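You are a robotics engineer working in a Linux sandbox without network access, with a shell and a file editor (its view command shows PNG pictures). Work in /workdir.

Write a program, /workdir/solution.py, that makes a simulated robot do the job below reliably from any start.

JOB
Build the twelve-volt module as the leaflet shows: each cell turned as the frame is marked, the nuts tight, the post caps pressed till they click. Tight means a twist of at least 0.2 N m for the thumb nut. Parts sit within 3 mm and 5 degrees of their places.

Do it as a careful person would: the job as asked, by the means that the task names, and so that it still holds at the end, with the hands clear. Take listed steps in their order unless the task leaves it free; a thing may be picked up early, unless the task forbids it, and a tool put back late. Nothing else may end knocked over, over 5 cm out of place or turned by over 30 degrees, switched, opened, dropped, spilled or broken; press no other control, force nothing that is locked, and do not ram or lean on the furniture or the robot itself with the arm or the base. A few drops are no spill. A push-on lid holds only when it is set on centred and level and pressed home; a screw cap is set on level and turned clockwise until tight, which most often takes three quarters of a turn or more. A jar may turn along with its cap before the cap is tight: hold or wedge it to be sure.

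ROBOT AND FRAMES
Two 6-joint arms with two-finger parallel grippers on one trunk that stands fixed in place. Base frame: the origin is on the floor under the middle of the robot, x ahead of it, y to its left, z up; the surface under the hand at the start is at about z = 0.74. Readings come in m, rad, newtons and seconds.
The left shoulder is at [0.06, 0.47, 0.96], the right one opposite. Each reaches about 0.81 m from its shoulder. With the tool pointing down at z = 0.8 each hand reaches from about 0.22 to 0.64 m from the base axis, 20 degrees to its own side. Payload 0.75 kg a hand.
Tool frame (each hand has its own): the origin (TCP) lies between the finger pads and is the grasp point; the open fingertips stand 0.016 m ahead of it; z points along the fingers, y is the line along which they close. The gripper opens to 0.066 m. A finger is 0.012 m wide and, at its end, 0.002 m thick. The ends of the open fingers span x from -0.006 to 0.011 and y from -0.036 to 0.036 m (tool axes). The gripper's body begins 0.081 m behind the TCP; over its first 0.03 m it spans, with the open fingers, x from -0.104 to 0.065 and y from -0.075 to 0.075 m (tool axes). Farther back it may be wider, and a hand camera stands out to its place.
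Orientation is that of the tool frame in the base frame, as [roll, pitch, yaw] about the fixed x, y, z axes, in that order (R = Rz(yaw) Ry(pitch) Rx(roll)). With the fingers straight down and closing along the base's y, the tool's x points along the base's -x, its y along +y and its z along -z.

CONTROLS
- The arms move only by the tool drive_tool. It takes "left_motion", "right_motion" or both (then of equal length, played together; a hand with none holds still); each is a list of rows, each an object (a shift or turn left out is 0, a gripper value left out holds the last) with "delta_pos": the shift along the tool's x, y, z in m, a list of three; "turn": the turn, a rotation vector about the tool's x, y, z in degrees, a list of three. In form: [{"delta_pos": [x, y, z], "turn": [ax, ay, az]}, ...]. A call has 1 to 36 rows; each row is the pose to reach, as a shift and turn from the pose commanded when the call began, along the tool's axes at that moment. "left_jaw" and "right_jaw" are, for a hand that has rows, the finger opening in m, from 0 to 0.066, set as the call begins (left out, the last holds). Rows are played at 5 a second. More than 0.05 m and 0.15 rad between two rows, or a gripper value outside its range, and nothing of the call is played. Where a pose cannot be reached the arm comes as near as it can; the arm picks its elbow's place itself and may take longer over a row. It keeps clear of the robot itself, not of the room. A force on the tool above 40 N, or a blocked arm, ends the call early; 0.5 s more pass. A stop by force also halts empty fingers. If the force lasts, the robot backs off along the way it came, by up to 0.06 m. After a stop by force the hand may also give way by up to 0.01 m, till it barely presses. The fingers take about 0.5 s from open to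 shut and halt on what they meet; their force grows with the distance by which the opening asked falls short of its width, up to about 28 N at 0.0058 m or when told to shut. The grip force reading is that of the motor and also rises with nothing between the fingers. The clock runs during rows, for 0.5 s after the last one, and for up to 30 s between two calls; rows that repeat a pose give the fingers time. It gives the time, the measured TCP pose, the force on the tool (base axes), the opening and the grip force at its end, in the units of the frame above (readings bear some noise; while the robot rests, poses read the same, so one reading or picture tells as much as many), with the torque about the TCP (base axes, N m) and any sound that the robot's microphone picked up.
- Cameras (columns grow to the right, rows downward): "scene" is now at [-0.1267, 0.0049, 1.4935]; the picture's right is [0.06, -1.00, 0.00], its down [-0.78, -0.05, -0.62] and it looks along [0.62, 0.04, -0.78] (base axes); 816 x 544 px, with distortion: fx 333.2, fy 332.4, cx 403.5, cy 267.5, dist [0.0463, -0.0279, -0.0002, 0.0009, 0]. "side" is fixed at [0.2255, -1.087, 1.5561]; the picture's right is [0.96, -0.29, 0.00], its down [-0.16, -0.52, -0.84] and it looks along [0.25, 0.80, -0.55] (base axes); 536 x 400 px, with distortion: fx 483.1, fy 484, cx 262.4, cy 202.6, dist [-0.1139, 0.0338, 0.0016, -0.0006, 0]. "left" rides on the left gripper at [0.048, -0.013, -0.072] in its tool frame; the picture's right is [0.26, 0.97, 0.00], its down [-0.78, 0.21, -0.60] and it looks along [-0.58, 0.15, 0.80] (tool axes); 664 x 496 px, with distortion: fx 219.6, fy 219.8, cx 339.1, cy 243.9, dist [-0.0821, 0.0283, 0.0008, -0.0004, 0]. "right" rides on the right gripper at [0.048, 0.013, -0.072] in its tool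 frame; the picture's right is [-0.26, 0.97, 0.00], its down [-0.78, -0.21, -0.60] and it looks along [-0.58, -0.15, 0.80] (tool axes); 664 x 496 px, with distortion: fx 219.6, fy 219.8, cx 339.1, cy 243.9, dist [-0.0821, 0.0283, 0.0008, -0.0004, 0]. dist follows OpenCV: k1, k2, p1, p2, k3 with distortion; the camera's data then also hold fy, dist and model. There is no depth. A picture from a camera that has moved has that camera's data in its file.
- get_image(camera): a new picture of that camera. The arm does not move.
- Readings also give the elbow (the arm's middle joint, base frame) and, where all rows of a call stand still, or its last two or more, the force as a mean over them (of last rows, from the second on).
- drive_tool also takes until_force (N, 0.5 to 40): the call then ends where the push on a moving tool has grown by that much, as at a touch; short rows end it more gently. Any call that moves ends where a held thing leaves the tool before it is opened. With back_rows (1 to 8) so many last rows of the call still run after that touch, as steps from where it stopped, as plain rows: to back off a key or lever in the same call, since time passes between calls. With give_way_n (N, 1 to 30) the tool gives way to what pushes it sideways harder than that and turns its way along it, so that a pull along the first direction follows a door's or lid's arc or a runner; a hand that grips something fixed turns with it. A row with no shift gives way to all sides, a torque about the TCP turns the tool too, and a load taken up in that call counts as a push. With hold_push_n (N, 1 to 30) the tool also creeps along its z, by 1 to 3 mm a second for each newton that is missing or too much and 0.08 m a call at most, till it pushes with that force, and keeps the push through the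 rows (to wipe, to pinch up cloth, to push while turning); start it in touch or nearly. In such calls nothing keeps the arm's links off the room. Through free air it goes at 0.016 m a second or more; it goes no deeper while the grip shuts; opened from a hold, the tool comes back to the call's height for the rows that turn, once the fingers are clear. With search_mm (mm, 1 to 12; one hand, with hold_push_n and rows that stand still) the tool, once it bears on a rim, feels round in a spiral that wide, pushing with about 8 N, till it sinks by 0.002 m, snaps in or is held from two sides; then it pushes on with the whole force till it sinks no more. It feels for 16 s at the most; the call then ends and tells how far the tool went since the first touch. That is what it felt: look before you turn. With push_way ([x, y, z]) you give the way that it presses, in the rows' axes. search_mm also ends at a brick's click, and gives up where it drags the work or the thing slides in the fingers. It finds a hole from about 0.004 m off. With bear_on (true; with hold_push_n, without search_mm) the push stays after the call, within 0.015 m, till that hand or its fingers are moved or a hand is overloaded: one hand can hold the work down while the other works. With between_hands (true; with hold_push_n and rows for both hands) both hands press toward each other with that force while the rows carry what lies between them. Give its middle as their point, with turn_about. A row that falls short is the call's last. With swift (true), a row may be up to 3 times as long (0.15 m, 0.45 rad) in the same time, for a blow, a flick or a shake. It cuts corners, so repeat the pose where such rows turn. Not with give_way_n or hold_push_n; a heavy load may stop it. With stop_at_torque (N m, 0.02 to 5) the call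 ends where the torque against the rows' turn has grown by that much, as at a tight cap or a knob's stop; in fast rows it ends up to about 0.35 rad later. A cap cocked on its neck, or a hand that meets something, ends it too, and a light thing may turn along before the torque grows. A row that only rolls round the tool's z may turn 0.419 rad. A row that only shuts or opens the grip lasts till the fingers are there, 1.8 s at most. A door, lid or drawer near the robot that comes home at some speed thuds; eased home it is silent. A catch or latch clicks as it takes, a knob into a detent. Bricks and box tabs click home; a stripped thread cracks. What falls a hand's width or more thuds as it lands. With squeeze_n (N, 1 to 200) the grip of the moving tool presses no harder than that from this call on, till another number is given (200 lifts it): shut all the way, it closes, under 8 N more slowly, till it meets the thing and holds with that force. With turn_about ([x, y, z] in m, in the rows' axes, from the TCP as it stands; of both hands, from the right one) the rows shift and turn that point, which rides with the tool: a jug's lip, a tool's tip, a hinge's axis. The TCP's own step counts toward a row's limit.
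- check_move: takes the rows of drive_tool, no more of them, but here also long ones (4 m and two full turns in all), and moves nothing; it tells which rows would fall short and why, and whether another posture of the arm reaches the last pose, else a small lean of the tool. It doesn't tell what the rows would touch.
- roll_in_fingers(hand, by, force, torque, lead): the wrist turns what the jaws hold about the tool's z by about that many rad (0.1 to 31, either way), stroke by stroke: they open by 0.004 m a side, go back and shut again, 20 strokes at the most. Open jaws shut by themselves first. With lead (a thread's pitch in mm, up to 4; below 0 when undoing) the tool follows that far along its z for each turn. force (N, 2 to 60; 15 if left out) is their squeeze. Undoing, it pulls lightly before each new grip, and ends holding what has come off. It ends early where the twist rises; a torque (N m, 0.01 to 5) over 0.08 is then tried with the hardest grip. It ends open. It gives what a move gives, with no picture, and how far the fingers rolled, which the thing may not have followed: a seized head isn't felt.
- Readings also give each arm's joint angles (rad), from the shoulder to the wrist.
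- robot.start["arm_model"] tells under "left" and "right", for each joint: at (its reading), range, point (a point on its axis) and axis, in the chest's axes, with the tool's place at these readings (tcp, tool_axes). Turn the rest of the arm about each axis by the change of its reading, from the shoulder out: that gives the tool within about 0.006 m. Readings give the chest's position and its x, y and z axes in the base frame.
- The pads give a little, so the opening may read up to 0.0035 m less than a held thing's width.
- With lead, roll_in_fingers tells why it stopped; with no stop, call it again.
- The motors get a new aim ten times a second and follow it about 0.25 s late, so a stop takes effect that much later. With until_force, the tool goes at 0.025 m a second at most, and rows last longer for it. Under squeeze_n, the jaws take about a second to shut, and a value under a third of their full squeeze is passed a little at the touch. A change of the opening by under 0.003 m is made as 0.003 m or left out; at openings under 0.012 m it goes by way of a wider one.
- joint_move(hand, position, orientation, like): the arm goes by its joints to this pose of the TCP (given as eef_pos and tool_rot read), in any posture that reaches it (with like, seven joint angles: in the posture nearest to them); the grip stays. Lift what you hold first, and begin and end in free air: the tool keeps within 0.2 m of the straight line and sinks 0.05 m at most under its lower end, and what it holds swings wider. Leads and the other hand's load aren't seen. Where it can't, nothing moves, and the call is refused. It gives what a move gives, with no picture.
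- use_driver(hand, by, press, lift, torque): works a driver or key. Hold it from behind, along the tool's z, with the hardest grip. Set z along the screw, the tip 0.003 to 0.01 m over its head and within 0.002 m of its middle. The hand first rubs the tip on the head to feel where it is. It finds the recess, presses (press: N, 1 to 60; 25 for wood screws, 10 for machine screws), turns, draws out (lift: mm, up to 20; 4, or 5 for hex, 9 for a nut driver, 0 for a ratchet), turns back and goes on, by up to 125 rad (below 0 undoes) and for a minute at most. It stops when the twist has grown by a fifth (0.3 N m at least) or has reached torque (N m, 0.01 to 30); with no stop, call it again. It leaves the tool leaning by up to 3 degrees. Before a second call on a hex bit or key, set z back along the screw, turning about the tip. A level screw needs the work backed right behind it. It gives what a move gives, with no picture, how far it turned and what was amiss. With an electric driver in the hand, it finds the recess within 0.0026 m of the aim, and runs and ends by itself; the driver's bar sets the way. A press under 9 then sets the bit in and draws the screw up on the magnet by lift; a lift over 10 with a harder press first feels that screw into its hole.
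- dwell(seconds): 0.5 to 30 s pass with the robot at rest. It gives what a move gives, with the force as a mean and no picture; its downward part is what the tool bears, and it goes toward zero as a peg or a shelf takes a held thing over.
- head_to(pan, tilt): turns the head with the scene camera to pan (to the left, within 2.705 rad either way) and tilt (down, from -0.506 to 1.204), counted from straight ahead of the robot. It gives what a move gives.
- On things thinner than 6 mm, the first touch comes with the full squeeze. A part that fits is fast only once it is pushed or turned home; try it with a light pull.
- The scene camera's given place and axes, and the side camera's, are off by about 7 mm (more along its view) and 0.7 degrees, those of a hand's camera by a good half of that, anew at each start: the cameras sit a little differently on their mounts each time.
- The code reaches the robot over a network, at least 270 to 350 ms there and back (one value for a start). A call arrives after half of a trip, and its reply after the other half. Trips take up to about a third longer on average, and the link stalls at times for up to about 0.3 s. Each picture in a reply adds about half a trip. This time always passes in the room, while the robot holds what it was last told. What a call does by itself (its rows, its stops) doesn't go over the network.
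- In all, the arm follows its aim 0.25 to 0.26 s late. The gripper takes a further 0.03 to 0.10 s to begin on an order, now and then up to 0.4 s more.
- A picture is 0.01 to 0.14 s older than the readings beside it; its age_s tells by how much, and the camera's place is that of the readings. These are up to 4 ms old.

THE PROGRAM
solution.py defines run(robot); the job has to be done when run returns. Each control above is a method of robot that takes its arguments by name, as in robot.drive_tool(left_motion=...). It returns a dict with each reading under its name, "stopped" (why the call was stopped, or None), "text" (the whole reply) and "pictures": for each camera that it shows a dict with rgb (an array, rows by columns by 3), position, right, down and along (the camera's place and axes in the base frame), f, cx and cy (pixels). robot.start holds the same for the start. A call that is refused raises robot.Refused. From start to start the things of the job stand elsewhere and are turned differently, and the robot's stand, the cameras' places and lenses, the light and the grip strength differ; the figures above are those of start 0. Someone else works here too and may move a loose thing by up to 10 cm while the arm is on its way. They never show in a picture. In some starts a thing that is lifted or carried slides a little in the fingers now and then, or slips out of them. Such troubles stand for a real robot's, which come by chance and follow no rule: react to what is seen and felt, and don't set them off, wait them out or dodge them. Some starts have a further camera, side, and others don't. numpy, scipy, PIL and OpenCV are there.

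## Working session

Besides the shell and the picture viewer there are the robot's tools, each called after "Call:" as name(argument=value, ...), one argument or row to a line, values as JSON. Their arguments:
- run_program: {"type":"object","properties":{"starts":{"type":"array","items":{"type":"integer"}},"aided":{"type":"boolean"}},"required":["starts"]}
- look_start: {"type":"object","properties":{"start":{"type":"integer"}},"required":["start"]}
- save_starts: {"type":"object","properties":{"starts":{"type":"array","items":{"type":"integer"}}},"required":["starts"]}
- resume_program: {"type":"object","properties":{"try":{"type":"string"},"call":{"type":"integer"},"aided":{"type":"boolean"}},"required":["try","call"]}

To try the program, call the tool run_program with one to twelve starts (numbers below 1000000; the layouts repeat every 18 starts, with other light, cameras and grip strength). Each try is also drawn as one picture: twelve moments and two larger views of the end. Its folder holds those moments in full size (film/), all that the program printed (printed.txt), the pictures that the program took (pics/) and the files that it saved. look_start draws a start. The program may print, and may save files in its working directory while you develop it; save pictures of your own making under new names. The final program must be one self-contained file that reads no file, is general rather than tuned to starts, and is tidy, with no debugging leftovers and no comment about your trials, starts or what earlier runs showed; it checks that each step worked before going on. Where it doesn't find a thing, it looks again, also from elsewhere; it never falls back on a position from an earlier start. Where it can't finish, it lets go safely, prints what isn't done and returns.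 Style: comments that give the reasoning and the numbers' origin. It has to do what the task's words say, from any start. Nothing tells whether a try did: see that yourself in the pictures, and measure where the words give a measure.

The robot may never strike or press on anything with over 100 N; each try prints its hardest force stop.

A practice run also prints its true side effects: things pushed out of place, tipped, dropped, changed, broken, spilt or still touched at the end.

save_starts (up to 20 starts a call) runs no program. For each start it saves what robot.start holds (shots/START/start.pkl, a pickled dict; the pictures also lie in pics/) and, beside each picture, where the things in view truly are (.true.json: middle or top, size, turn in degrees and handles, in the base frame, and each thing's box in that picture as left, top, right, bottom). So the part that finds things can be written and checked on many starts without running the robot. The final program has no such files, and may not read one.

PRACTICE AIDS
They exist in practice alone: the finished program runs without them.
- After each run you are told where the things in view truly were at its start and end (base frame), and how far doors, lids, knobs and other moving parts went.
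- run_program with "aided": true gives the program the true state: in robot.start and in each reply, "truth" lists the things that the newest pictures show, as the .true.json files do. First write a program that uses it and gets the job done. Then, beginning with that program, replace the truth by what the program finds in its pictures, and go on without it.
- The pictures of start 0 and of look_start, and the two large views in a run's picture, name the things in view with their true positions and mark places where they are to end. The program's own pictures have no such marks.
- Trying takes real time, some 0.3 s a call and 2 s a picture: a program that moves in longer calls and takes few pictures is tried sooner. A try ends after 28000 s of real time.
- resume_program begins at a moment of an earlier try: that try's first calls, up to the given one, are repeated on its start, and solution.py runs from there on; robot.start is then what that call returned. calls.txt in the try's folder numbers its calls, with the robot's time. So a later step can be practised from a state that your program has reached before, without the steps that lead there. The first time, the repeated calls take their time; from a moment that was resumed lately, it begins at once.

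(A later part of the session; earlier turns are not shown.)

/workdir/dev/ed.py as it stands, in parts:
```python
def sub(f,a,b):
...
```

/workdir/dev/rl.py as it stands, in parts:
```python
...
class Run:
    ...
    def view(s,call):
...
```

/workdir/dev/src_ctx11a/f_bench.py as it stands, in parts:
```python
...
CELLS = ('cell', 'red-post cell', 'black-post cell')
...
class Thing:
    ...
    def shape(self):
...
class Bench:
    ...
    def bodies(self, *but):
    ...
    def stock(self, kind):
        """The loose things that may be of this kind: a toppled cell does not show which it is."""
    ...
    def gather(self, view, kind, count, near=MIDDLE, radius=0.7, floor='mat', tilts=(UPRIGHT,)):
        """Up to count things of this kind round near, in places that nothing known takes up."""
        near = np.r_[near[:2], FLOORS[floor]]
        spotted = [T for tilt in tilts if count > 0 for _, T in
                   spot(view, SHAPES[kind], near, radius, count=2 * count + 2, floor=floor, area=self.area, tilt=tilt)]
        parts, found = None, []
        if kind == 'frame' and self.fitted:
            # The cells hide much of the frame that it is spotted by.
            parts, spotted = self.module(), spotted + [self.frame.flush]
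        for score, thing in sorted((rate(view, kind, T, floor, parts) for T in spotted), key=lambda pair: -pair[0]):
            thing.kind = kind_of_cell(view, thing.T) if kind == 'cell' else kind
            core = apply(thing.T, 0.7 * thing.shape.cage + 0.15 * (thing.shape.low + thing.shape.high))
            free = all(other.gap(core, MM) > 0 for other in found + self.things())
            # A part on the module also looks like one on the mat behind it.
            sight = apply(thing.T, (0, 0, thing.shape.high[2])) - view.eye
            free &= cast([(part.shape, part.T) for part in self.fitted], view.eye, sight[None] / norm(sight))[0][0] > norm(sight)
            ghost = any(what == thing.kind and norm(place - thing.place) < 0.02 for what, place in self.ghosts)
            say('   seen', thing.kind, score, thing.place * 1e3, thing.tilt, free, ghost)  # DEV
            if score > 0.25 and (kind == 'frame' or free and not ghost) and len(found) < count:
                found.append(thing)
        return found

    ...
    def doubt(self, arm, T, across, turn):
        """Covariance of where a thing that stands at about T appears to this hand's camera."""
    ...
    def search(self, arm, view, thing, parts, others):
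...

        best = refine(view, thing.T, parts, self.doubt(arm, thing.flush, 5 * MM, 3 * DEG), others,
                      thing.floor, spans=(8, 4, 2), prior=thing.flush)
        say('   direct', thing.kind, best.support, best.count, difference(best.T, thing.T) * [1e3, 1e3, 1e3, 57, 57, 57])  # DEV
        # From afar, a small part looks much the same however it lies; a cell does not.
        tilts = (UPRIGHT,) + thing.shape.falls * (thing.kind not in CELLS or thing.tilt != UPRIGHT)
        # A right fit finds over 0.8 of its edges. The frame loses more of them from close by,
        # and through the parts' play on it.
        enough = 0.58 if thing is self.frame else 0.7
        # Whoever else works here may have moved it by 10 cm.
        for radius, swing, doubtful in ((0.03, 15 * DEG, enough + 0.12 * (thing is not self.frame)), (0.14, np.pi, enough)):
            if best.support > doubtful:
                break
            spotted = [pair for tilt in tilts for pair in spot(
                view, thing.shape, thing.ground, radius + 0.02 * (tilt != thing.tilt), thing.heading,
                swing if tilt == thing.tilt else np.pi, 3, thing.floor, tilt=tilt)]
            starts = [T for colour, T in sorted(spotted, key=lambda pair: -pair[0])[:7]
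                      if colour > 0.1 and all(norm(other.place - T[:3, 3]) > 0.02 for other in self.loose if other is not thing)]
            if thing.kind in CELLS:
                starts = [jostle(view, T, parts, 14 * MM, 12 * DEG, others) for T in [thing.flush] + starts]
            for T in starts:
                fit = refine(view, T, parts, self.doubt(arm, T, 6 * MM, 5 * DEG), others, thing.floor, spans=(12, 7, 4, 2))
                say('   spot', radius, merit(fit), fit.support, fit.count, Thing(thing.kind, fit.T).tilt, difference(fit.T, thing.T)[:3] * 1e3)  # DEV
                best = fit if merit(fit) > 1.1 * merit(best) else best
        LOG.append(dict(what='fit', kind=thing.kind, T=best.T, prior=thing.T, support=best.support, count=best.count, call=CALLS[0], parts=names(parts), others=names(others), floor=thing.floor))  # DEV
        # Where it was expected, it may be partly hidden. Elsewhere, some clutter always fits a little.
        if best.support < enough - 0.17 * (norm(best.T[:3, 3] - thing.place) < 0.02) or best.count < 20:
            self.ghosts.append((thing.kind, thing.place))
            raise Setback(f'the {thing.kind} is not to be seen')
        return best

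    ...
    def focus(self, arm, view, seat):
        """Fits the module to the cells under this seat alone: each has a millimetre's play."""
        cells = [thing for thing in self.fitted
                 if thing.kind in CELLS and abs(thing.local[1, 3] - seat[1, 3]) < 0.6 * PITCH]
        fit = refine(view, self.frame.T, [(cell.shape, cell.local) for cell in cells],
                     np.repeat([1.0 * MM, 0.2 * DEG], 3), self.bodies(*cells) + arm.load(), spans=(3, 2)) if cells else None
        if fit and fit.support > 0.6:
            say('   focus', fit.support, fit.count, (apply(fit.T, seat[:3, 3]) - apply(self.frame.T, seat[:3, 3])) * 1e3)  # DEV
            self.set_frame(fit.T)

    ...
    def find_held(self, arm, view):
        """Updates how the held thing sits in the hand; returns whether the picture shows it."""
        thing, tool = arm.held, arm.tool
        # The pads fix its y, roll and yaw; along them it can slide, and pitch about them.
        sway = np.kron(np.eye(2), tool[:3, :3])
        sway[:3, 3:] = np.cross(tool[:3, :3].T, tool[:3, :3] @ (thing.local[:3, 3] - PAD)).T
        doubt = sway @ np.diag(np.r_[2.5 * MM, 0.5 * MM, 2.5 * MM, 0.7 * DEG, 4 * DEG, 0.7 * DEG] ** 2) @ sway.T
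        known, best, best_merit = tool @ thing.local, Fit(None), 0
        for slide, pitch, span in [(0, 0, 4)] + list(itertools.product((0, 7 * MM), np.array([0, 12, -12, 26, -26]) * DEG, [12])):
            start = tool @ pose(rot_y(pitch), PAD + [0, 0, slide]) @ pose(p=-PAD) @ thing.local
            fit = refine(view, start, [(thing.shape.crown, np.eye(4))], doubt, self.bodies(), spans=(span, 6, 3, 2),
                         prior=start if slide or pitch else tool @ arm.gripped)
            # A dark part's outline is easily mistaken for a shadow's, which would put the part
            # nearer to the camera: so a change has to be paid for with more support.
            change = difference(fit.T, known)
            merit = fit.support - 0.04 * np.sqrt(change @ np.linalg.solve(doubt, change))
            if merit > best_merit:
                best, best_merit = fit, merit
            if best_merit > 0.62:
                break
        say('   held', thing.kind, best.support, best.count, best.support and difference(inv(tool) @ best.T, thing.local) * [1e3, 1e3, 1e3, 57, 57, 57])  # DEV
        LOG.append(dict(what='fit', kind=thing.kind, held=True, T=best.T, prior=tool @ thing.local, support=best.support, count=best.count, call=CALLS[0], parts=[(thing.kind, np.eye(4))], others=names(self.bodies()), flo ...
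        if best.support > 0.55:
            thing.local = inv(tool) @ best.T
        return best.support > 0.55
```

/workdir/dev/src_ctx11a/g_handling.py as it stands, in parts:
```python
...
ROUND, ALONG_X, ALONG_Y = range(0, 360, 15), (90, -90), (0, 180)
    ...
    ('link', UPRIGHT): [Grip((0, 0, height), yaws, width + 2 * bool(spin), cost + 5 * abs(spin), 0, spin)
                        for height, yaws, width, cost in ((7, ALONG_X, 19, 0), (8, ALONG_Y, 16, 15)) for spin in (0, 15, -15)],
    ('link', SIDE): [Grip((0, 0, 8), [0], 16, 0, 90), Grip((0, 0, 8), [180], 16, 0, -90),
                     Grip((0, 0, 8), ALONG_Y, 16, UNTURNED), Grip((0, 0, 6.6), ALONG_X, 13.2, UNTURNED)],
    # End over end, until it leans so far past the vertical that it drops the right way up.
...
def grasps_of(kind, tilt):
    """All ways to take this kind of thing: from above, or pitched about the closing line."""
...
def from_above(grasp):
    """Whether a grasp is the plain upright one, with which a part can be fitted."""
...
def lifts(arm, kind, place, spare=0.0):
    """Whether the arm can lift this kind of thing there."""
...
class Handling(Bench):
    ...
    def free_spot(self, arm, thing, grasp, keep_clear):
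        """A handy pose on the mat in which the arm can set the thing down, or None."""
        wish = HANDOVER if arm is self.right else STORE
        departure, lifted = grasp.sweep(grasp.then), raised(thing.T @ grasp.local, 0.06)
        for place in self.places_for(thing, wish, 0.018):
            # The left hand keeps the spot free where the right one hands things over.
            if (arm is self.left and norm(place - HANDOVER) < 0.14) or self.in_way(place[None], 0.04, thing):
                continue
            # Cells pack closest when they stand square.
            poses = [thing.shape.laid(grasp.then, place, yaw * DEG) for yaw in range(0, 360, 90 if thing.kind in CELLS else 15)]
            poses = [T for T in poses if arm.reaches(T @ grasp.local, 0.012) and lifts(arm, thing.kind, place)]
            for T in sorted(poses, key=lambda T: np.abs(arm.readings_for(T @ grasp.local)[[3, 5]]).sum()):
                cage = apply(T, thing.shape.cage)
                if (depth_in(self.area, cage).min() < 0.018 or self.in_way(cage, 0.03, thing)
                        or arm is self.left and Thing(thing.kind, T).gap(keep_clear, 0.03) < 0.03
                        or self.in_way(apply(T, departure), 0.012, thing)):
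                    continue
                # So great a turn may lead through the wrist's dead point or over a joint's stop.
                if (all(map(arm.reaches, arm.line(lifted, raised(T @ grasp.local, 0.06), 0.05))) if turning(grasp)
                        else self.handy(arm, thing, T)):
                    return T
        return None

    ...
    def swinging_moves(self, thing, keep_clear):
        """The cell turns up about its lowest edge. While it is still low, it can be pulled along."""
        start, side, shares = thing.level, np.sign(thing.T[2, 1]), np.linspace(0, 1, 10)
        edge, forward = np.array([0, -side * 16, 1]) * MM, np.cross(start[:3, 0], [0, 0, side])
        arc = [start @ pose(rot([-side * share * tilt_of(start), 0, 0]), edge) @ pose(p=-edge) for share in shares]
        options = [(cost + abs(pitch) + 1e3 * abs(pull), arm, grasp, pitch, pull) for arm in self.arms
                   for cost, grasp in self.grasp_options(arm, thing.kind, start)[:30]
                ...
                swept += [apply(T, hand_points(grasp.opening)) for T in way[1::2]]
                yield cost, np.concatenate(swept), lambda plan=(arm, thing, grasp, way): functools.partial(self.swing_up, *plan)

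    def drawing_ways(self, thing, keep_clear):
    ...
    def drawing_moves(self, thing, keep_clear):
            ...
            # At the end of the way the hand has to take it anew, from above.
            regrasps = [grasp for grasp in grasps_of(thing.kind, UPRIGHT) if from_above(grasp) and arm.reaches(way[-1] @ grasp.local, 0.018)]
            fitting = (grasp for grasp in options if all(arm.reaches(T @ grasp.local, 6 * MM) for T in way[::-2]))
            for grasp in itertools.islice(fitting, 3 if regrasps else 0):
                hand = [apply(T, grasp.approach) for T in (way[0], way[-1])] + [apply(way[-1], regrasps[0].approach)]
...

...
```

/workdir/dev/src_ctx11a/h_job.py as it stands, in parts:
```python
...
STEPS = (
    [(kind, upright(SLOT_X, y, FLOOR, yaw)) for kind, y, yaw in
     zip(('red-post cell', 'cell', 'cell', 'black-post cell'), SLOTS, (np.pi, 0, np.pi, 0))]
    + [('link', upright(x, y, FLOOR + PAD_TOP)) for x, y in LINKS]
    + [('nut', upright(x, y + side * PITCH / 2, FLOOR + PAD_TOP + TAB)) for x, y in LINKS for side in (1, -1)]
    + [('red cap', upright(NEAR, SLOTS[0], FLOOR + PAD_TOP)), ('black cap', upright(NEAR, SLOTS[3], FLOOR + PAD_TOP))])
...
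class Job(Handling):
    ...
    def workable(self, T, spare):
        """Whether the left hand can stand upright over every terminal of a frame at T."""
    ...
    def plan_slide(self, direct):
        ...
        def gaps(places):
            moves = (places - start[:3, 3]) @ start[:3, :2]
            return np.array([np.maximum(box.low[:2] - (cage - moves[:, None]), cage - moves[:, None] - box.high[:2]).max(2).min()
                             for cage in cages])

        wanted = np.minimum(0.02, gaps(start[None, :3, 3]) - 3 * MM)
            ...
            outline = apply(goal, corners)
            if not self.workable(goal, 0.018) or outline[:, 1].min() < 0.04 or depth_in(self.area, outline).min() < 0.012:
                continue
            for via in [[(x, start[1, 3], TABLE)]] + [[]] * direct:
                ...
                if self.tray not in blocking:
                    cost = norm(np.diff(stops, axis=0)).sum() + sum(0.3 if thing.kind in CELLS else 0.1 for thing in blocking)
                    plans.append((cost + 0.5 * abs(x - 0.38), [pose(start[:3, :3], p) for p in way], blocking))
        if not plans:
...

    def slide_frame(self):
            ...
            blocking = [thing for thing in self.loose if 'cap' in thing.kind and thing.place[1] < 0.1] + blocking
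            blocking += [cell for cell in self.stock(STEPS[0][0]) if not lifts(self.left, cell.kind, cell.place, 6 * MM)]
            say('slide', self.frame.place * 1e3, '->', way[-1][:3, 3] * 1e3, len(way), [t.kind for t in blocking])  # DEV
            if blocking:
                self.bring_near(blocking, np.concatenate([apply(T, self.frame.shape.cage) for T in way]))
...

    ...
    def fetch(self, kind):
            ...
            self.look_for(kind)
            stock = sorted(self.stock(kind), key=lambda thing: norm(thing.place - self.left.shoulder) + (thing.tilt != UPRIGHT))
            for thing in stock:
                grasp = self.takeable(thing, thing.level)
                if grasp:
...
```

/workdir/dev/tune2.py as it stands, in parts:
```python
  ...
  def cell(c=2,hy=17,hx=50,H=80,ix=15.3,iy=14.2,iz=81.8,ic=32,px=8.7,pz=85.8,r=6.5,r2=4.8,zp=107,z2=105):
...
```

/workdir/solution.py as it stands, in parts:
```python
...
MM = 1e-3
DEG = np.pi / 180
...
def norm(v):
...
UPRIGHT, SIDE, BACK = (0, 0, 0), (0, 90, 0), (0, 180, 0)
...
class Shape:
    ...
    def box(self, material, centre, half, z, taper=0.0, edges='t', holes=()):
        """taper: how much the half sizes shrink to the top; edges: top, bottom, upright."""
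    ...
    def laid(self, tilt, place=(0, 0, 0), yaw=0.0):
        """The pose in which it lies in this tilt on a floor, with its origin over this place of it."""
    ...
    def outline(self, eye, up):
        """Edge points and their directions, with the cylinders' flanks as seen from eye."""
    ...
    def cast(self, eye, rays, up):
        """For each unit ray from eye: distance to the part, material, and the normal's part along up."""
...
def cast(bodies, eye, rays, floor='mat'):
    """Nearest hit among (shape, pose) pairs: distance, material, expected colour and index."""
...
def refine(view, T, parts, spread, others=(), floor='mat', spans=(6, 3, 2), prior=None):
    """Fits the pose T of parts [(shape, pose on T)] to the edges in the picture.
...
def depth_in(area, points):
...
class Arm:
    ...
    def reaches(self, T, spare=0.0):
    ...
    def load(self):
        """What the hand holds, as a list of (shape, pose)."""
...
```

```bash
cd /workdir/dev; python3 - <<'E'
from ed import *
f='src/f_bench.py'
sub(f,"""            free &= cast([(part.shape, part.T) for part in self.fitted], view.eye, sight[None] / norm(sight))[0][0] > norm(sight)
""","""            fitted = [(part.shape, part.T) for part in self.fitted]
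            free &= cast(fitted, view.eye, sight[None] / norm(sight))[0][0] > norm(sight)
""")
sub(f,"""        enough = 0.58 if thing is self.frame else 0.7
""","""        enough, sure = (0.58, 0.58) if thing is self.frame else (0.7, 0.82)
        taken = [other.place for other in self.loose if other is not thing]
""")
sub(f,"""((0.03, 15 * DEG, enough + 0.12 * (thing is not self.frame)), (0.14, np.pi, enough)):""","""((0.03, 15 * DEG, sure), (0.14, np.pi, enough)):""")
sub(f,"""all(norm(other.place - T[:3, 3]) > 0.02 for other in self.loose if other is not thing)]""","""all(norm(place - T[:3, 3]) > 0.02 for place in taken)]""")
sub(f,"""                fit = refine(view, T, parts, self.doubt(arm, T, 6 * MM, 5 * DEG), others, thing.floor, spans=(12, 7, 4, 2))
""","""                fit = refine(view, T, parts, self.doubt(arm, T, 6 * MM, 5 * DEG), others, thing.floor,
                             spans=(12, 7, 4, 2))
""")
sub(f,"""        fit = refine(view, self.frame.T, [(cell.shape, cell.local) for cell in cells],
                     np.repeat([1.0 * MM, 0.2 * DEG], 3), self.bodies(*cells) + arm.load(), spans=(3, 2)) if cells else None
        if fit and fit.support > 0.6:
""","""        if not cells:
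            return
        fit = refine(view, self.frame.T, [(cell.shape, cell.local) for cell in cells],
                     np.repeat([1.0 * MM, 0.2 * DEG], 3), self.bodies(*cells) + arm.load(), spans=(3, 2))
        if fit.support > 0.6:
""")
sub(f,"""        for slide, pitch, span in [(0, 0, 4)] + list(itertools.product((0, 7 * MM), np.array([0, 12, -12, 26, -26]) * DEG, [12])):
""","""        slipped = itertools.product((0, 7 * MM), np.array([0, 12, -12, 26, -26]) * DEG, [12])
        for slide, pitch, span in [(0, 0, 4), *slipped]:
""")
f='src/g_handling.py'
sub(f,"""                        for height, yaws, width, cost in ((7, ALONG_X, 19, 0), (8, ALONG_Y, 16, 15)) for spin in (0, 15, -15)],
""","""                        for height, yaws, width, cost in ((7, ALONG_X, 19, 0), (8, ALONG_Y, 16, 15))
                        for spin in (0, 15, -15)],
""")
sub(f,"""            poses = [thing.shape.laid(grasp.then, place, yaw * DEG) for yaw in range(0, 360, 90 if thing.kind in CELLS else 15)]
""","""            yaws = range(0, 360, 90 if thing.kind in CELLS else 15)
            poses = [thing.shape.laid(grasp.then, place, yaw * DEG) for yaw in yaws]
""")
sub(f,"""                yield cost, np.concatenate(swept), lambda plan=(arm, thing, grasp, way): functools.partial(self.swing_up, *plan)
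""","""                action = functools.partial(self.swing_up, arm, thing, grasp, way)
                yield cost, np.concatenate(swept), lambda action=action: action
""")
sub(f,"""            regrasps = [grasp for grasp in grasps_of(thing.kind, UPRIGHT) if from_above(grasp) and arm.reaches(way[-1] @ grasp.local, 0.018)]
""","""            regrasps = [grasp for grasp in grasps_of(thing.kind, UPRIGHT)
                        if from_above(grasp) and arm.reaches(way[-1] @ grasp.local, 0.018)]
""")
f='src/h_job.py'
sub(f,"""            moves = (places - start[:3, 3]) @ start[:3, :2]
            return np.array([np.maximum(box.low[:2] - (cage - moves[:, None]), cage - moves[:, None] - box.high[:2]).max(2).min()
                             for cage in cages])
""","""            moves = ((places - start[:3, 3]) @ start[:3, :2])[:, None]
            return np.array([np.maximum(box.low[:2] - (cage - moves), cage - moves - box.high[:2]).max(2).min()
                             for cage in cages])
""")
sub(f,"""            if not self.workable(goal, 0.018) or outline[:, 1].min() < 0.04 or depth_in(self.area, outline).min() < 0.012:
""","""            if (not self.workable(goal, 0.018) or outline[:, 1].min() < 0.04
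                    or depth_in(self.area, outline).min() < 0.012):
""")
sub(f,"""                    cost = norm(np.diff(stops, axis=0)).sum() + sum(0.3 if thing.kind in CELLS else 0.1 for thing in blocking)
""","""                    # Clearing a thing away counts as so much more way.
                    cost = norm(np.diff(stops, axis=0)).sum()
                    cost += sum(0.3 if thing.kind in CELLS else 0.1 for thing in blocking)
""")
sub(f,"""            blocking += [cell for cell in self.stock(STEPS[0][0]) if not lifts(self.left, cell.kind, cell.place, 6 * MM)]
""","""            blocking += [cell for cell in self.stock(STEPS[0][0])
                         if not lifts(self.left, cell.kind, cell.place, 6 * MM)]
""")
sub(f,"""            stock = sorted(self.stock(kind), key=lambda thing: norm(thing.place - self.left.shoulder) + (thing.tilt != UPRIGHT))
""","""            stock = sorted(self.stock(kind),
                           key=lambda thing: norm(thing.place - self.left.shoulder) + (thing.tilt != UPRIGHT))
""")
E
cd /workdir; python3 build.py final; python3 dev/lint.py solution.py 120; wc -l solution.py; grep -n -i "DEV\b\|say(\|LOG\b\|CALLS\|checkpoint\|truth\|debug\|trial\|run [0-9]\|start [0-9]" solution.py
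```

```text
unused arg swinging_moves keep_clear
undefined {'within'}
long []
2245 solution.py
695:    """Log brightness and two shares of colour, which shadows leave nearly alone."""
698:    return np.concatenate([np.log(level), o[..., 1:] / level], -1)
753:            total += weight * np.log(np.where(view.shows(uv), agree, 0.3).mean(1) + 0.02)
966:        """Commands these joint angles in turn, in as many rows and calls as the limits ask."""
```

```bash
cd /workdir; sed -n 36,480p solution.py
```

```text
# ------------------------------------------------------------------ poses (4 x 4 matrices)

def pose(R=np.eye(3), p=(0, 0, 0)):
    T = np.eye(4)
    T[:3, :3], T[:3, 3] = R, p
    return T


def inv(T):
    return pose(T[:3, :3].T, -T[:3, :3].T @ T[:3, 3])


def apply(T, points):
    return np.asarray(points, float) @ T[:3, :3].T + T[:3, 3]


def rot(vector):
    return Rotation.from_rotvec(vector).as_matrix()


def rotvec(R):
    return Rotation.from_matrix(R).as_rotvec()


def rot_y(a):
    c, s = np.cos(a), np.sin(a)
    return np.array([[c, 0, s], [0, 1, 0], [-s, 0, c]])


def rot_z(a):
    c, s = np.cos(a), np.sin(a)
    return np.array([[c, -s, 0], [s, c, 0], [0, 0, 1]])


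def upright(x, y, z, yaw=0.0):
    return pose(rot_z(yaw), (x, y, z))


@functools.lru_cache(maxsize=None)
def tipped(tilt):
    """The turn from upright to a tilt, which is given as a rotation vector in degrees."""
    return rot(np.array(tilt) * DEG)


def shifted(T, d):
    return pose(T[:3, :3], T[:3, 3] + d)


def yaw_of(T):
    return np.arctan2(T[1, 0] - T[0, 1], T[0, 0] + T[1, 1])


def tilt_of(T):
    return np.arccos(np.clip(T[2, 2], -1, 1))


def wrap(a, period=2 * np.pi):
    return (a + period / 2) % period - period / 2


def nudged(T, d):
    """T shifted by d[:3] and turned by d[3:] about its own origin, both along the outer axes."""
    return pose(rot(d[3:]) @ T[:3, :3], T[:3, 3] + d[:3])


def difference(A, B):
    """The six numbers d for which nudged(B, d) is A."""
    return np.r_[A[:3, 3] - B[:3, 3], rotvec(A[:3, :3] @ B[:3, :3].T)]


def norm(v):
    return np.sqrt(np.square(v).sum(-1))


def polyline(stops, step):
    """Points at most step apart on the straight legs from stop to stop."""
    stops = np.array(stops)
    legs = [np.linspace(a, b, int(norm(b - a) / step) + 2)[1:] for a, b in zip(stops, stops[1:])]
    return np.concatenate([stops[:1]] + legs)


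# ------------------------------------------------------------------ the parts' shapes and colours

# RGB of a level face and of an upright face under the bench's light. The fits use only the
# direction of the step between two of them, so brightness and colour cast may differ.
COLOURS = {
    'mat': ((92, 158, 126), (70, 124, 98)),
    'blue': ((60, 125, 200), (36, 80, 135)),
    'lid': ((178, 177, 177), (130, 130, 132)),
    'red': ((205, 72, 60), (100, 38, 36)),
    'black': ((66, 66, 68), (32, 34, 35)),
    'pad': ((180, 178, 178), (100, 96, 96)),
    'steel': ((135, 137, 138), (110, 112, 116)),
    'brass': ((135, 110, 55), (100, 68, 30)),
    'plate': ((154, 154, 157), (56, 62, 62)),
    'cream': ((232, 230, 226), (134, 132, 117)),
    'yellow': ((216, 188, 80), (180, 156, 66)),
    'label': ((238, 239, 238), (160, 166, 178)),
    'copper': ((175, 112, 70), (100, 68, 36)),
    'sleeve': ((236, 152, 86), (125, 66, 28)),
    'knob': ((120, 121, 126), (68, 68, 70)),
    'bore': ((22, 22, 22), (22, 22, 22)),
    'tray': ((232, 230, 228), (180, 178, 176)),
    'finger': ((42, 44, 44), (42, 44, 44)),
}
MATERIAL = {name: k for k, name in enumerate(COLOURS)}


def opponent(rgb):
    """Brightness, red - green and blue - yellow."""
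    mix = np.float32([[1 / 3, .8, -.4], [1 / 3, -.8, -.4], [1 / 3, 0, .8]])
    return np.asarray(rgb, np.float32) @ mix


PALETTE = opponent(list(COLOURS.values()))

# The tilts in which a part can come to rest. A fallen cell may also lie propped on something.
UPRIGHT, SIDE, BACK = (0, 0, 0), (0, 90, 0), (0, 180, 0)
TOPPLED = tuple((side * angle, 0, 0) for angle in (90, 70, 50, 30) for side in (1, -1))


def edge_points(corners, spacing):
    """Points along the edges and the faces' diagonals of the convex body with these corners."""
    pairs = {pair for face in ConvexHull(corners).simplices for pair in itertools.combinations(sorted(face), 2)}
    return np.concatenate([np.linspace(corners[a], corners[b], int(norm(corners[a] - corners[b]) / spacing) + 2)
                           for a, b in sorted(pairs)])


class Shape:
    """A part as tapered boxes and cones along its own z, with points on its visible edges.

    Sizes are given in mm. The origin is the middle of the face that the part stands on.
    """

    def __init__(self, spacing, key=None, period=2 * np.pi, falls=(), core=None):
        """key: a material and a point of it by which the part is spotted; period: of its yaw;
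        falls: the tilts in which it may lie instead; core: the key that shows in all of those."""
        self.spacing, self.key, self.period, self.falls, self.core = spacing * MM, key, period, falls, core
        self.boxes, self.cones, self.flanks = [], [], []
        self.points, self.tangents = np.zeros((0, 3)), np.zeros((0, 3))
        self.usual = None       # how many of the points count for an upright part, if not all
        self.low, self.high = np.full(3, np.inf), np.full(3, -np.inf)
        self.blocks = np.zeros((0, 2, 3))

    def line(self, a, b):
        n = int(max(1, round(norm(b - a) / self.spacing)))
        self.points = np.r_[self.points, a + np.outer((np.arange(n) + .5) / n, b - a)]
        self.tangents = np.r_[self.tangents, np.tile((b - a) / norm(b - a), (n, 1))]

    def circle(self, centre, r):
        n = int(max(10, 2 * np.pi * r / self.spacing))
        a = np.arange(n) * 2 * np.pi / n
        self.points = np.r_[self.points, centre + r * np.c_[np.cos(a), np.sin(a), 0 * a]]
        self.tangents = np.r_[self.tangents, np.c_[-np.sin(a), np.cos(a), 0 * a]]

    def begin_underside(self):
        """The edges that are added from here on count only for a part that is tipped."""
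        self.usual = len(self.points)

    def grow(self, low, high):
        self.blocks = np.r_[self.blocks, [[low, high]]]
        self.low, self.high = np.minimum(self.low, low), np.maximum(self.high, high)

    def box(self, material, centre, half, z, taper=0.0, edges='t', holes=()):
        """taper: how much the half sizes shrink to the top; edges: top, bottom, upright."""
        c, h, z, taper = (np.array(v, float) * MM for v in (centre, half, z, taper))
        slope = taper / (z[1] - z[0])
        normals = np.array([[1, 0, slope], [-1, 0, slope], [0, 1, slope], [0, -1, slope],
                            [0, 0, 1], [0, 0, -1]], float)
        offsets = np.r_[np.array([c[0], -c[0], c[1], -c[1]]) + np.repeat(h, 2) + slope * z[0],
                        z[1], -z[0]]
        holes = np.reshape(holes, (-1, 3)) * MM
        self.boxes.append((normals, offsets, MATERIAL[material], holes))
        signs = np.array([[1, 1], [-1, 1], [-1, -1], [1, -1]])
        foot = np.c_[c + signs * h, np.full(4, z[0])]
        top = np.c_[c + signs * (h - taper), np.full(4, z[1])]
        for k in range(4):
            for kind, a, b in (('t', top[k - 1], top[k]), ('b', foot[k - 1], foot[k]),
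                               ('u', foot[k], top[k])):
                if kind in edges:
                    self.line(a, b)
        for x, y, r in holes:
            self.circle(np.array([x, y, z[1]]), r)
        self.grow(np.r_[c - h, z[0]], np.r_[c + h, z[1]])

    def hull(self, material, corners):
        faces = ConvexHull(corners).equations
        self.boxes.append((faces[:, :3], -faces[:, 3], MATERIAL[material], ()))
        self.grow(corners.min(0), corners.max(0))

    def cone(self, material, centre, radii, z, edges='tu'):
        """edges: top, bottom, upright flanks, and the far half of the top alone."""
        c, r, z = (np.array(v, float) * MM for v in (centre, np.resize(radii, 2), z))
        self.cones.append((c, r, z, MATERIAL[material]))
        for kind, k in (('b', 0), ('t', 1)):
            if kind in edges:
                self.circle(np.r_[c, z[k]], r[k])
        if 'u' in edges:
            self.flanks.append((c, r[0], z, 'f' in edges))
        self.grow(np.r_[c - r.max(), z[0]], np.r_[c + r.max(), z[1]])

    def gap(self, points, enough):
        """The least distance from these points to the part (below 0 inside), up to enough."""
        points = points[((points > self.low - enough) & (points < self.high + enough)).all(1)]
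        out = np.maximum(self.blocks[:, 0] - points[:, None], points[:, None] - self.blocks[:, 1])
        return (norm(np.maximum(out, 0)) + np.minimum(out.max(2), 0)).min(initial=enough)

    def laid(self, tilt, place=(0, 0, 0), yaw=0.0):
        """The pose in which it lies in this tilt on a floor, with its origin over this place of it."""
        R = rot_z(yaw) @ tipped(tilt)
        return pose(R, np.array(place) - [0, 0, (self.cage @ R[2]).min()])

    def outline(self, eye, up):
        """Edge points and their directions, with the cylinders' flanks as seen from eye."""
        some = slice(self.usual if up[2] > 0.7 else None)
        points, tangents = [self.points[some]], [self.tangents[some]]
        for c, r, z, far_rim in self.flanks:
            away = eye[:2] - c
            if far_rim:
                a = np.arctan2(away[1], away[0]) + np.linspace(90, 270, int(np.pi * r / self.spacing)) * DEG
                points.append(np.c_[c + r * np.c_[np.cos(a), np.sin(a)], np.full(len(a), z[1])])
                tangents.append(np.c_[-np.sin(a), np.cos(a), 0 * a])
            if norm(away) > 1.2 * r:
                n = int(max(2, (z[1] - z[0]) / self.spacing))
                heights = z[0] + (np.arange(n) + .5) / n * (z[1] - z[0])
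                for side in (-1, 1):
                    a = np.arctan2(away[1], away[0]) + side * np.arccos(r / norm(away))
                    xy = c + r * np.array([np.cos(a), np.sin(a)])
                    points.append(np.c_[np.tile(xy, (n, 1)), heights])
                    tangents.append(np.tile([0., 0., 1.], (n, 1)))
        return np.concatenate(points), np.concatenate(tangents)

    def cast(self, eye, rays, up):
        """For each unit ray from eye: distance to the part, material, and the normal's part along up."""
        reach = np.full(len(rays), np.inf)
        material, level = np.zeros(len(rays), int), np.ones(len(rays))
        middle = (self.low + self.high) / 2 - eye
        along = rays @ middle
        near = np.flatnonzero(middle @ middle - along * np.abs(along)
                              < norm(self.high - self.low) ** 2 / 4)
        d = rays[near].T + 1e-12

        def enter(t, hit, what, upward):
            hit = hit & (t > 0) & (t < reach[near])
            k = near[hit]
            reach[k], material[k], level[k] = t[hit], what, upward[hit]

        for normals, offsets, what, holes in self.boxes:
            rate = normals @ d
            t = (offsets - normals @ eye)[:, None] / rate
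            t_in = np.where(rate < 0, t, -np.inf)
            face, first = t_in.argmax(0), t_in.max(0)
            hit = first < np.where(rate > 0, t, np.inf).min(0)
            for x, y, r in holes:
                hit &= np.hypot(eye[0] + first * d[0] - x, eye[1] + first * d[1] - y) > r
            enter(first, hit, what, (normals @ up / norm(normals))[face])
        for c, r, z, what in self.cones:
            o, slope = eye[:2] - c, (r[1] - r[0]) / (z[1] - z[0])
            r_eye = r[0] + slope * (eye[2] - z[0])
            a = d[0] ** 2 + d[1] ** 2 - (slope * d[2]) ** 2
            b = o @ d[:2] - r_eye * slope * d[2]
            disc = b * b - a * (o @ o - r_eye ** 2)
            t = (-b - np.sqrt(np.maximum(disc, 0))) / a
            height = eye[2] + t * d[2]
            outward = up[:2] @ (o[:, None] + t * d[:2]) / r.mean()
            enter(t, (disc > 0) & (height > z[0]) & (height < z[1]), what,
                  (outward - slope * up[2]) / np.hypot(1, slope))
            for k in (0, 1):
                t = (z[k] - eye[2]) / d[2]
                enter(t, np.hypot(o[0] + t * d[0], o[1] + t * d[1]) < r[k], what,
                      np.full(len(t), (2 * k - 1) * up[2]))
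        return reach, material, level

    def crown(self):
        """The part with its upper edges alone. From the hand, a held cell's sides are seen so
        nearly edge on that their lower edges would be matched with whatever lies beyond."""
        crown, upper = copy.copy(self), self.points[:, 2] > min(70 * MM, self.high[2] - 30 * MM)
        crown.points, crown.tangents = self.points[upper], self.tangents[upper]
        return crown

    def radius(self):
        return norm(self.cage).max()

    def cage(self):
        """Points 8 mm apart on the edges of the box round the part."""
        return edge_points(np.array(list(itertools.product(*zip(self.low, self.high)))), 8 * MM)

    @functools.lru_cache(maxsize=None)
    def patches(self, azimuth, elevation):
        """(points, weight, material) well inside each colour seen from there; None: round it."""
        axes = rot_z(azimuth * DEG) @ rot_y((90 - elevation) * DEG)
        middle, half = (self.low + self.high) / 2, norm(self.high - self.low) / 2 + 8 * MM
        ticks = np.arange(-half, half, self.spacing / 2)
        grid = middle + ticks[:, None, None] * axes[:, 0] + ticks[:, None] * axes[:, 1]
        eye = middle + 2 * axes[:, 2]
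        rays = ((grid - eye) / norm(grid - eye)[..., None]).reshape(-1, 3)
        reach, material, _ = self.cast(eye, rays, axes[:, 2])
        labels = np.where(np.isfinite(reach), material, -1).reshape(grid.shape[:2])
        gap, nearest = ndimage.distance_transform_edt(labels < 0, return_indices=True)
        points = eye + rays * reach.reshape(labels.shape)[tuple(nearest)].reshape(-1, 1)
        regions = {what: ndimage.binary_erosion(labels == what) for what in set(material)}
        regions[None] = np.abs(gap * self.spacing / 2 - 5 * MM) <= self.spacing / 3
        groups = []
        for what, region in regions.items():
            k = np.flatnonzero(region)
            if len(k) >= 6:
                some = k[np.random.default_rng(0).permutation(len(k))[:int(8 + len(k) ** .5)]]
                groups.append((points[some], len(k) ** 0.3, what))
        return groups


# The sizes below are the parts' own, in mm, by triangulation from close views.
PITCH = 46 * MM             # from slot to slot, and between a link's holes
SLOT_X = 7.45 * MM          # the slots' middle lies this far behind the plate's
FLOOR = 8 * MM              # the plate's thickness
WALL_TOP = 45 * MM
STUD_X = 32 * MM            # from a cell's middle to either terminal
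PAD_TOP, STUD_TOP, POST_TOP = 85.8 * MM, 99.5 * MM, 107 * MM     # the terminals, over a cell's foot


def frame_shape():
    """x runs along the slots, away from the marked strip; y to the left, towards slot 1."""
    s = Shape(spacing=6, key=('yellow', (-61.6, 0, 8)))
    s.box('plate', (0, 0), (72.5, 114.5), (0, 8))
    s.box('yellow', (-61.3, 0), (9.45, 90), (8, 8.1))
    for k, y in enumerate((69, 23, -23, -69)):
        s.box('black' if k % 2 else 'red', (-61.05, y), (1.85, 7.5), (8.1, 8.2))
        if k % 2 == 0:
            s.box('red', (-61.05, y), (7.5, 1.85), (8.1, 8.2))
        s.box('plate', (7.45, y), (50.6, 17.3), (8, 8.1))
    for side in (-1, 1):
        s.box('cream', (7.45 + 52.1 * side, 0), (1.5, 89.5), (8, 41), edges='')
        s.box('cream', (7.45 + 53.75 * side, 0), (1.8, 91.9), (41, 43.45))
        s.box('cream', (7.45, 87.8 * side), (50.6, 1.5), (8, 41), edges='')
        s.box('cream', (7.45, 89.6 * side), (51.9, 2.3), (41, 43.45))
    for y in (-46, 0, 46):
        s.box('cream', (7.45, y), (50.6, 5.7), (8, 41), edges='')
        s.box('cream', (7.45, y), (50.6, 4.45), (41, 43.55))
    return s


def cell_shape(post=None):
    """x runs from the black terminal to the red one; post names the end that has a post."""
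    s = Shape(spacing=4, key=('red', (20, 0, 81.8)), falls=TOPPLED, core=('blue', (0, 0, 22)))
    # A block of 100 x 34 x 80.5 with all edges chamfered.
    ring = np.array([(50, 14.4), (47.3, 17.1), (-47.3, 17.1), (-50, 14.4)])
    ring = np.r_[ring, -ring]
    s.hull('blue', MM * np.array([(*p, z) for p in ring for z in (2.7, 77.8)]
                                 + list(itertools.product((-47.3, 47.3), (-14.4, 14.4), (0, 80.5)))))
    for p, q in zip(ring, np.roll(ring, 1, 0)):
        s.line(MM * np.r_[p, 2.7], MM * np.r_[p, 77.8])
        for z in (2.7, 77.8):
            s.line(MM * np.r_[p, z], MM * np.r_[q, z])
    s.box('label', (0, 0), (35, 17.15), (43.6, 70.2), edges='')
    s.box('lid', (0, 0), (48, 15), (80.5, 80.7), edges='')
    for colour, x in (('red', 32), ('black', -32)):
        s.box(colour, (x, 0), (15.5, 14.6), (80.7, 82))
        s.box('pad', (x, 0), (9, 9), (82, 85.8))
        if colour == post:
            s.cone('brass', (x, 0), 7, (85.8, 105), edges='u')
            s.cone('brass', (x, 0), (7, 5), (105, 106.9), edges='')
            s.cone(colour, (x, 0), 5, (106.9, 107), edges='t')
        else:
            s.cone('steel', (x, 0), 2.75, (85.8, 99.2), edges='uf')
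    s.begin_underside()
    s.box('label', (0, 0), (35, 17.15), (43.6, 70.2), edges='tbu')
    s.box('blue', (0, 0), (47.3, 14.4), (0, 1), edges='b')
    return s


def link_shape():
    """y runs from hole to hole."""
    s = Shape(spacing=2.5, key=('sleeve', (0, 0, 14)), period=np.pi, falls=(SIDE, BACK), core=('sleeve', (-8, 0, 12)))
    for side in (-1, 1):
        s.box('copper', (0, 20.5 * side), (9, 12.5), (0, 1.5), holes=[(0, 23 * side, 3.75)])
        s.box('sleeve', (0, 6.3 * side), (9.6, 1.7), (0.2, 11), edges='')
    s.box('sleeve', (0, 0), (9.6, 8), (11, 13.2))
    s.begin_underside()
    for side in (-1, 1):
        s.box('copper', (0, 18.8 * side), (9, 14.2), (0, 0.1), edges='b', holes=[(0, 23 * side, 3.75)])
        s.box('sleeve', (0, 6.3 * side), (9.6, 1.7), (0.2, 11), edges='u')
    return s


def nut_shape():
    s = Shape(spacing=2, key=('knob', (-7, 0, 18)), period=0, falls=(SIDE, BACK), core=('knob', (-10, 0, 10)))
    s.cone('brass', (0, 0), 7, (0, 6.8), edges='')
    # The shading on its rounded rim changes with the light; only the outline is to be trusted.
    s.cone('knob', (0, 0), 12.15, (6.8, 17.2), edges='buf')
    s.cone('knob', (0, 0), (11, 9.5), (17.2, 18), edges='')
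    s.cone('bore', (0, 0), 3.05, (18, 18.05), edges='t')
    s.begin_underside()
    s.circle(np.zeros(3), 7 * MM)
    s.cone('bore', (0, 0), 3.05, (-0.01, 0), edges='b')
    return s


def tray_shape():
    s = Shape(spacing=8, key=('tray', (0, 0, 4)), period=np.pi)
    s.box('tray', (0, 0), (63.5, 85.5), (0, 4), edges='')
    for side in (-1, 1):
        s.box('tray', (62 * side, 0), (1.5, 85.5), (4, 10))
        s.box('tray', (0, 84 * side), (63.5, 1.5), (4, 10))
    return s


def cap_shape(colour):
    s = Shape(spacing=2, key=(colour, (0, 0, 26)), period=0, falls=(SIDE, BACK), core=(colour, (-9, 0, 4)))
    s.cone(colour, (0, 0), 11, (0, 22.8), edges='bu')
    s.cone(colour, (0, 0), (11, 9.2), (22.8, 26), edges='tb')
    s.begin_underside()
    s.cone('bore', (0, 0), 7.5, (-0.01, 0), edges='b')
    return s


# The finger on the tool's +y side with the jaws shut, as three convex pieces: the wedge, the
# round lobe under the camera and the root. Fitted to its outline in the hand cameras' pictures.
FINGER = [MM * np.array(corners, float) for corners in (
    [(8.35, 0, 16), (-1.45, 0, 16.8), (8.35, 2.1, 16), (-1.45, 2.1, 16.8), (21.35, 6.8, -50),
     (21.35, 31.1, -50), (-26.25, 6.9, -50), (-18.25, 31.1, -50), (-25.15, 7.4, -57.4),
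     (-1.15, 7.4, -57.4)],
    [(16.75 + 10.3 * np.cos(a), y, -49 + 10.3 * np.sin(a))
     for a in np.arange(12) * 30 * DEG for y in (7.5, 26.6)],
    list(itertools.product((-19.25, 18.55), (7.8, 27.2), (-57.5, -85))))]


def finger_shape(side):
    s, wedge = Shape(spacing=1.5), FINGER[0] * [1, side, 1]
    s.hull('finger', wedge)
    # Only the front half of the long edges, which the lobe never hides.
    for a, b, share in ((0, 1, 1), (2, 3, 1), (1, 6, .7), (2, 5, .55), (0, 4, .55)):
        s.line(wedge[a], wedge[a] + share * (wedge[b] - wedge[a]))
    return s


SHAPES = {
    'finger -': finger_shape(-1), 'finger +': finger_shape(1),
    'frame': frame_shape(), 'link': link_shape(), 'nut': nut_shape(), 'tray': tray_shape(),
    'cell': cell_shape(), 'red-post cell': cell_shape('red'),
    'black-post cell': cell_shape('black'),
```

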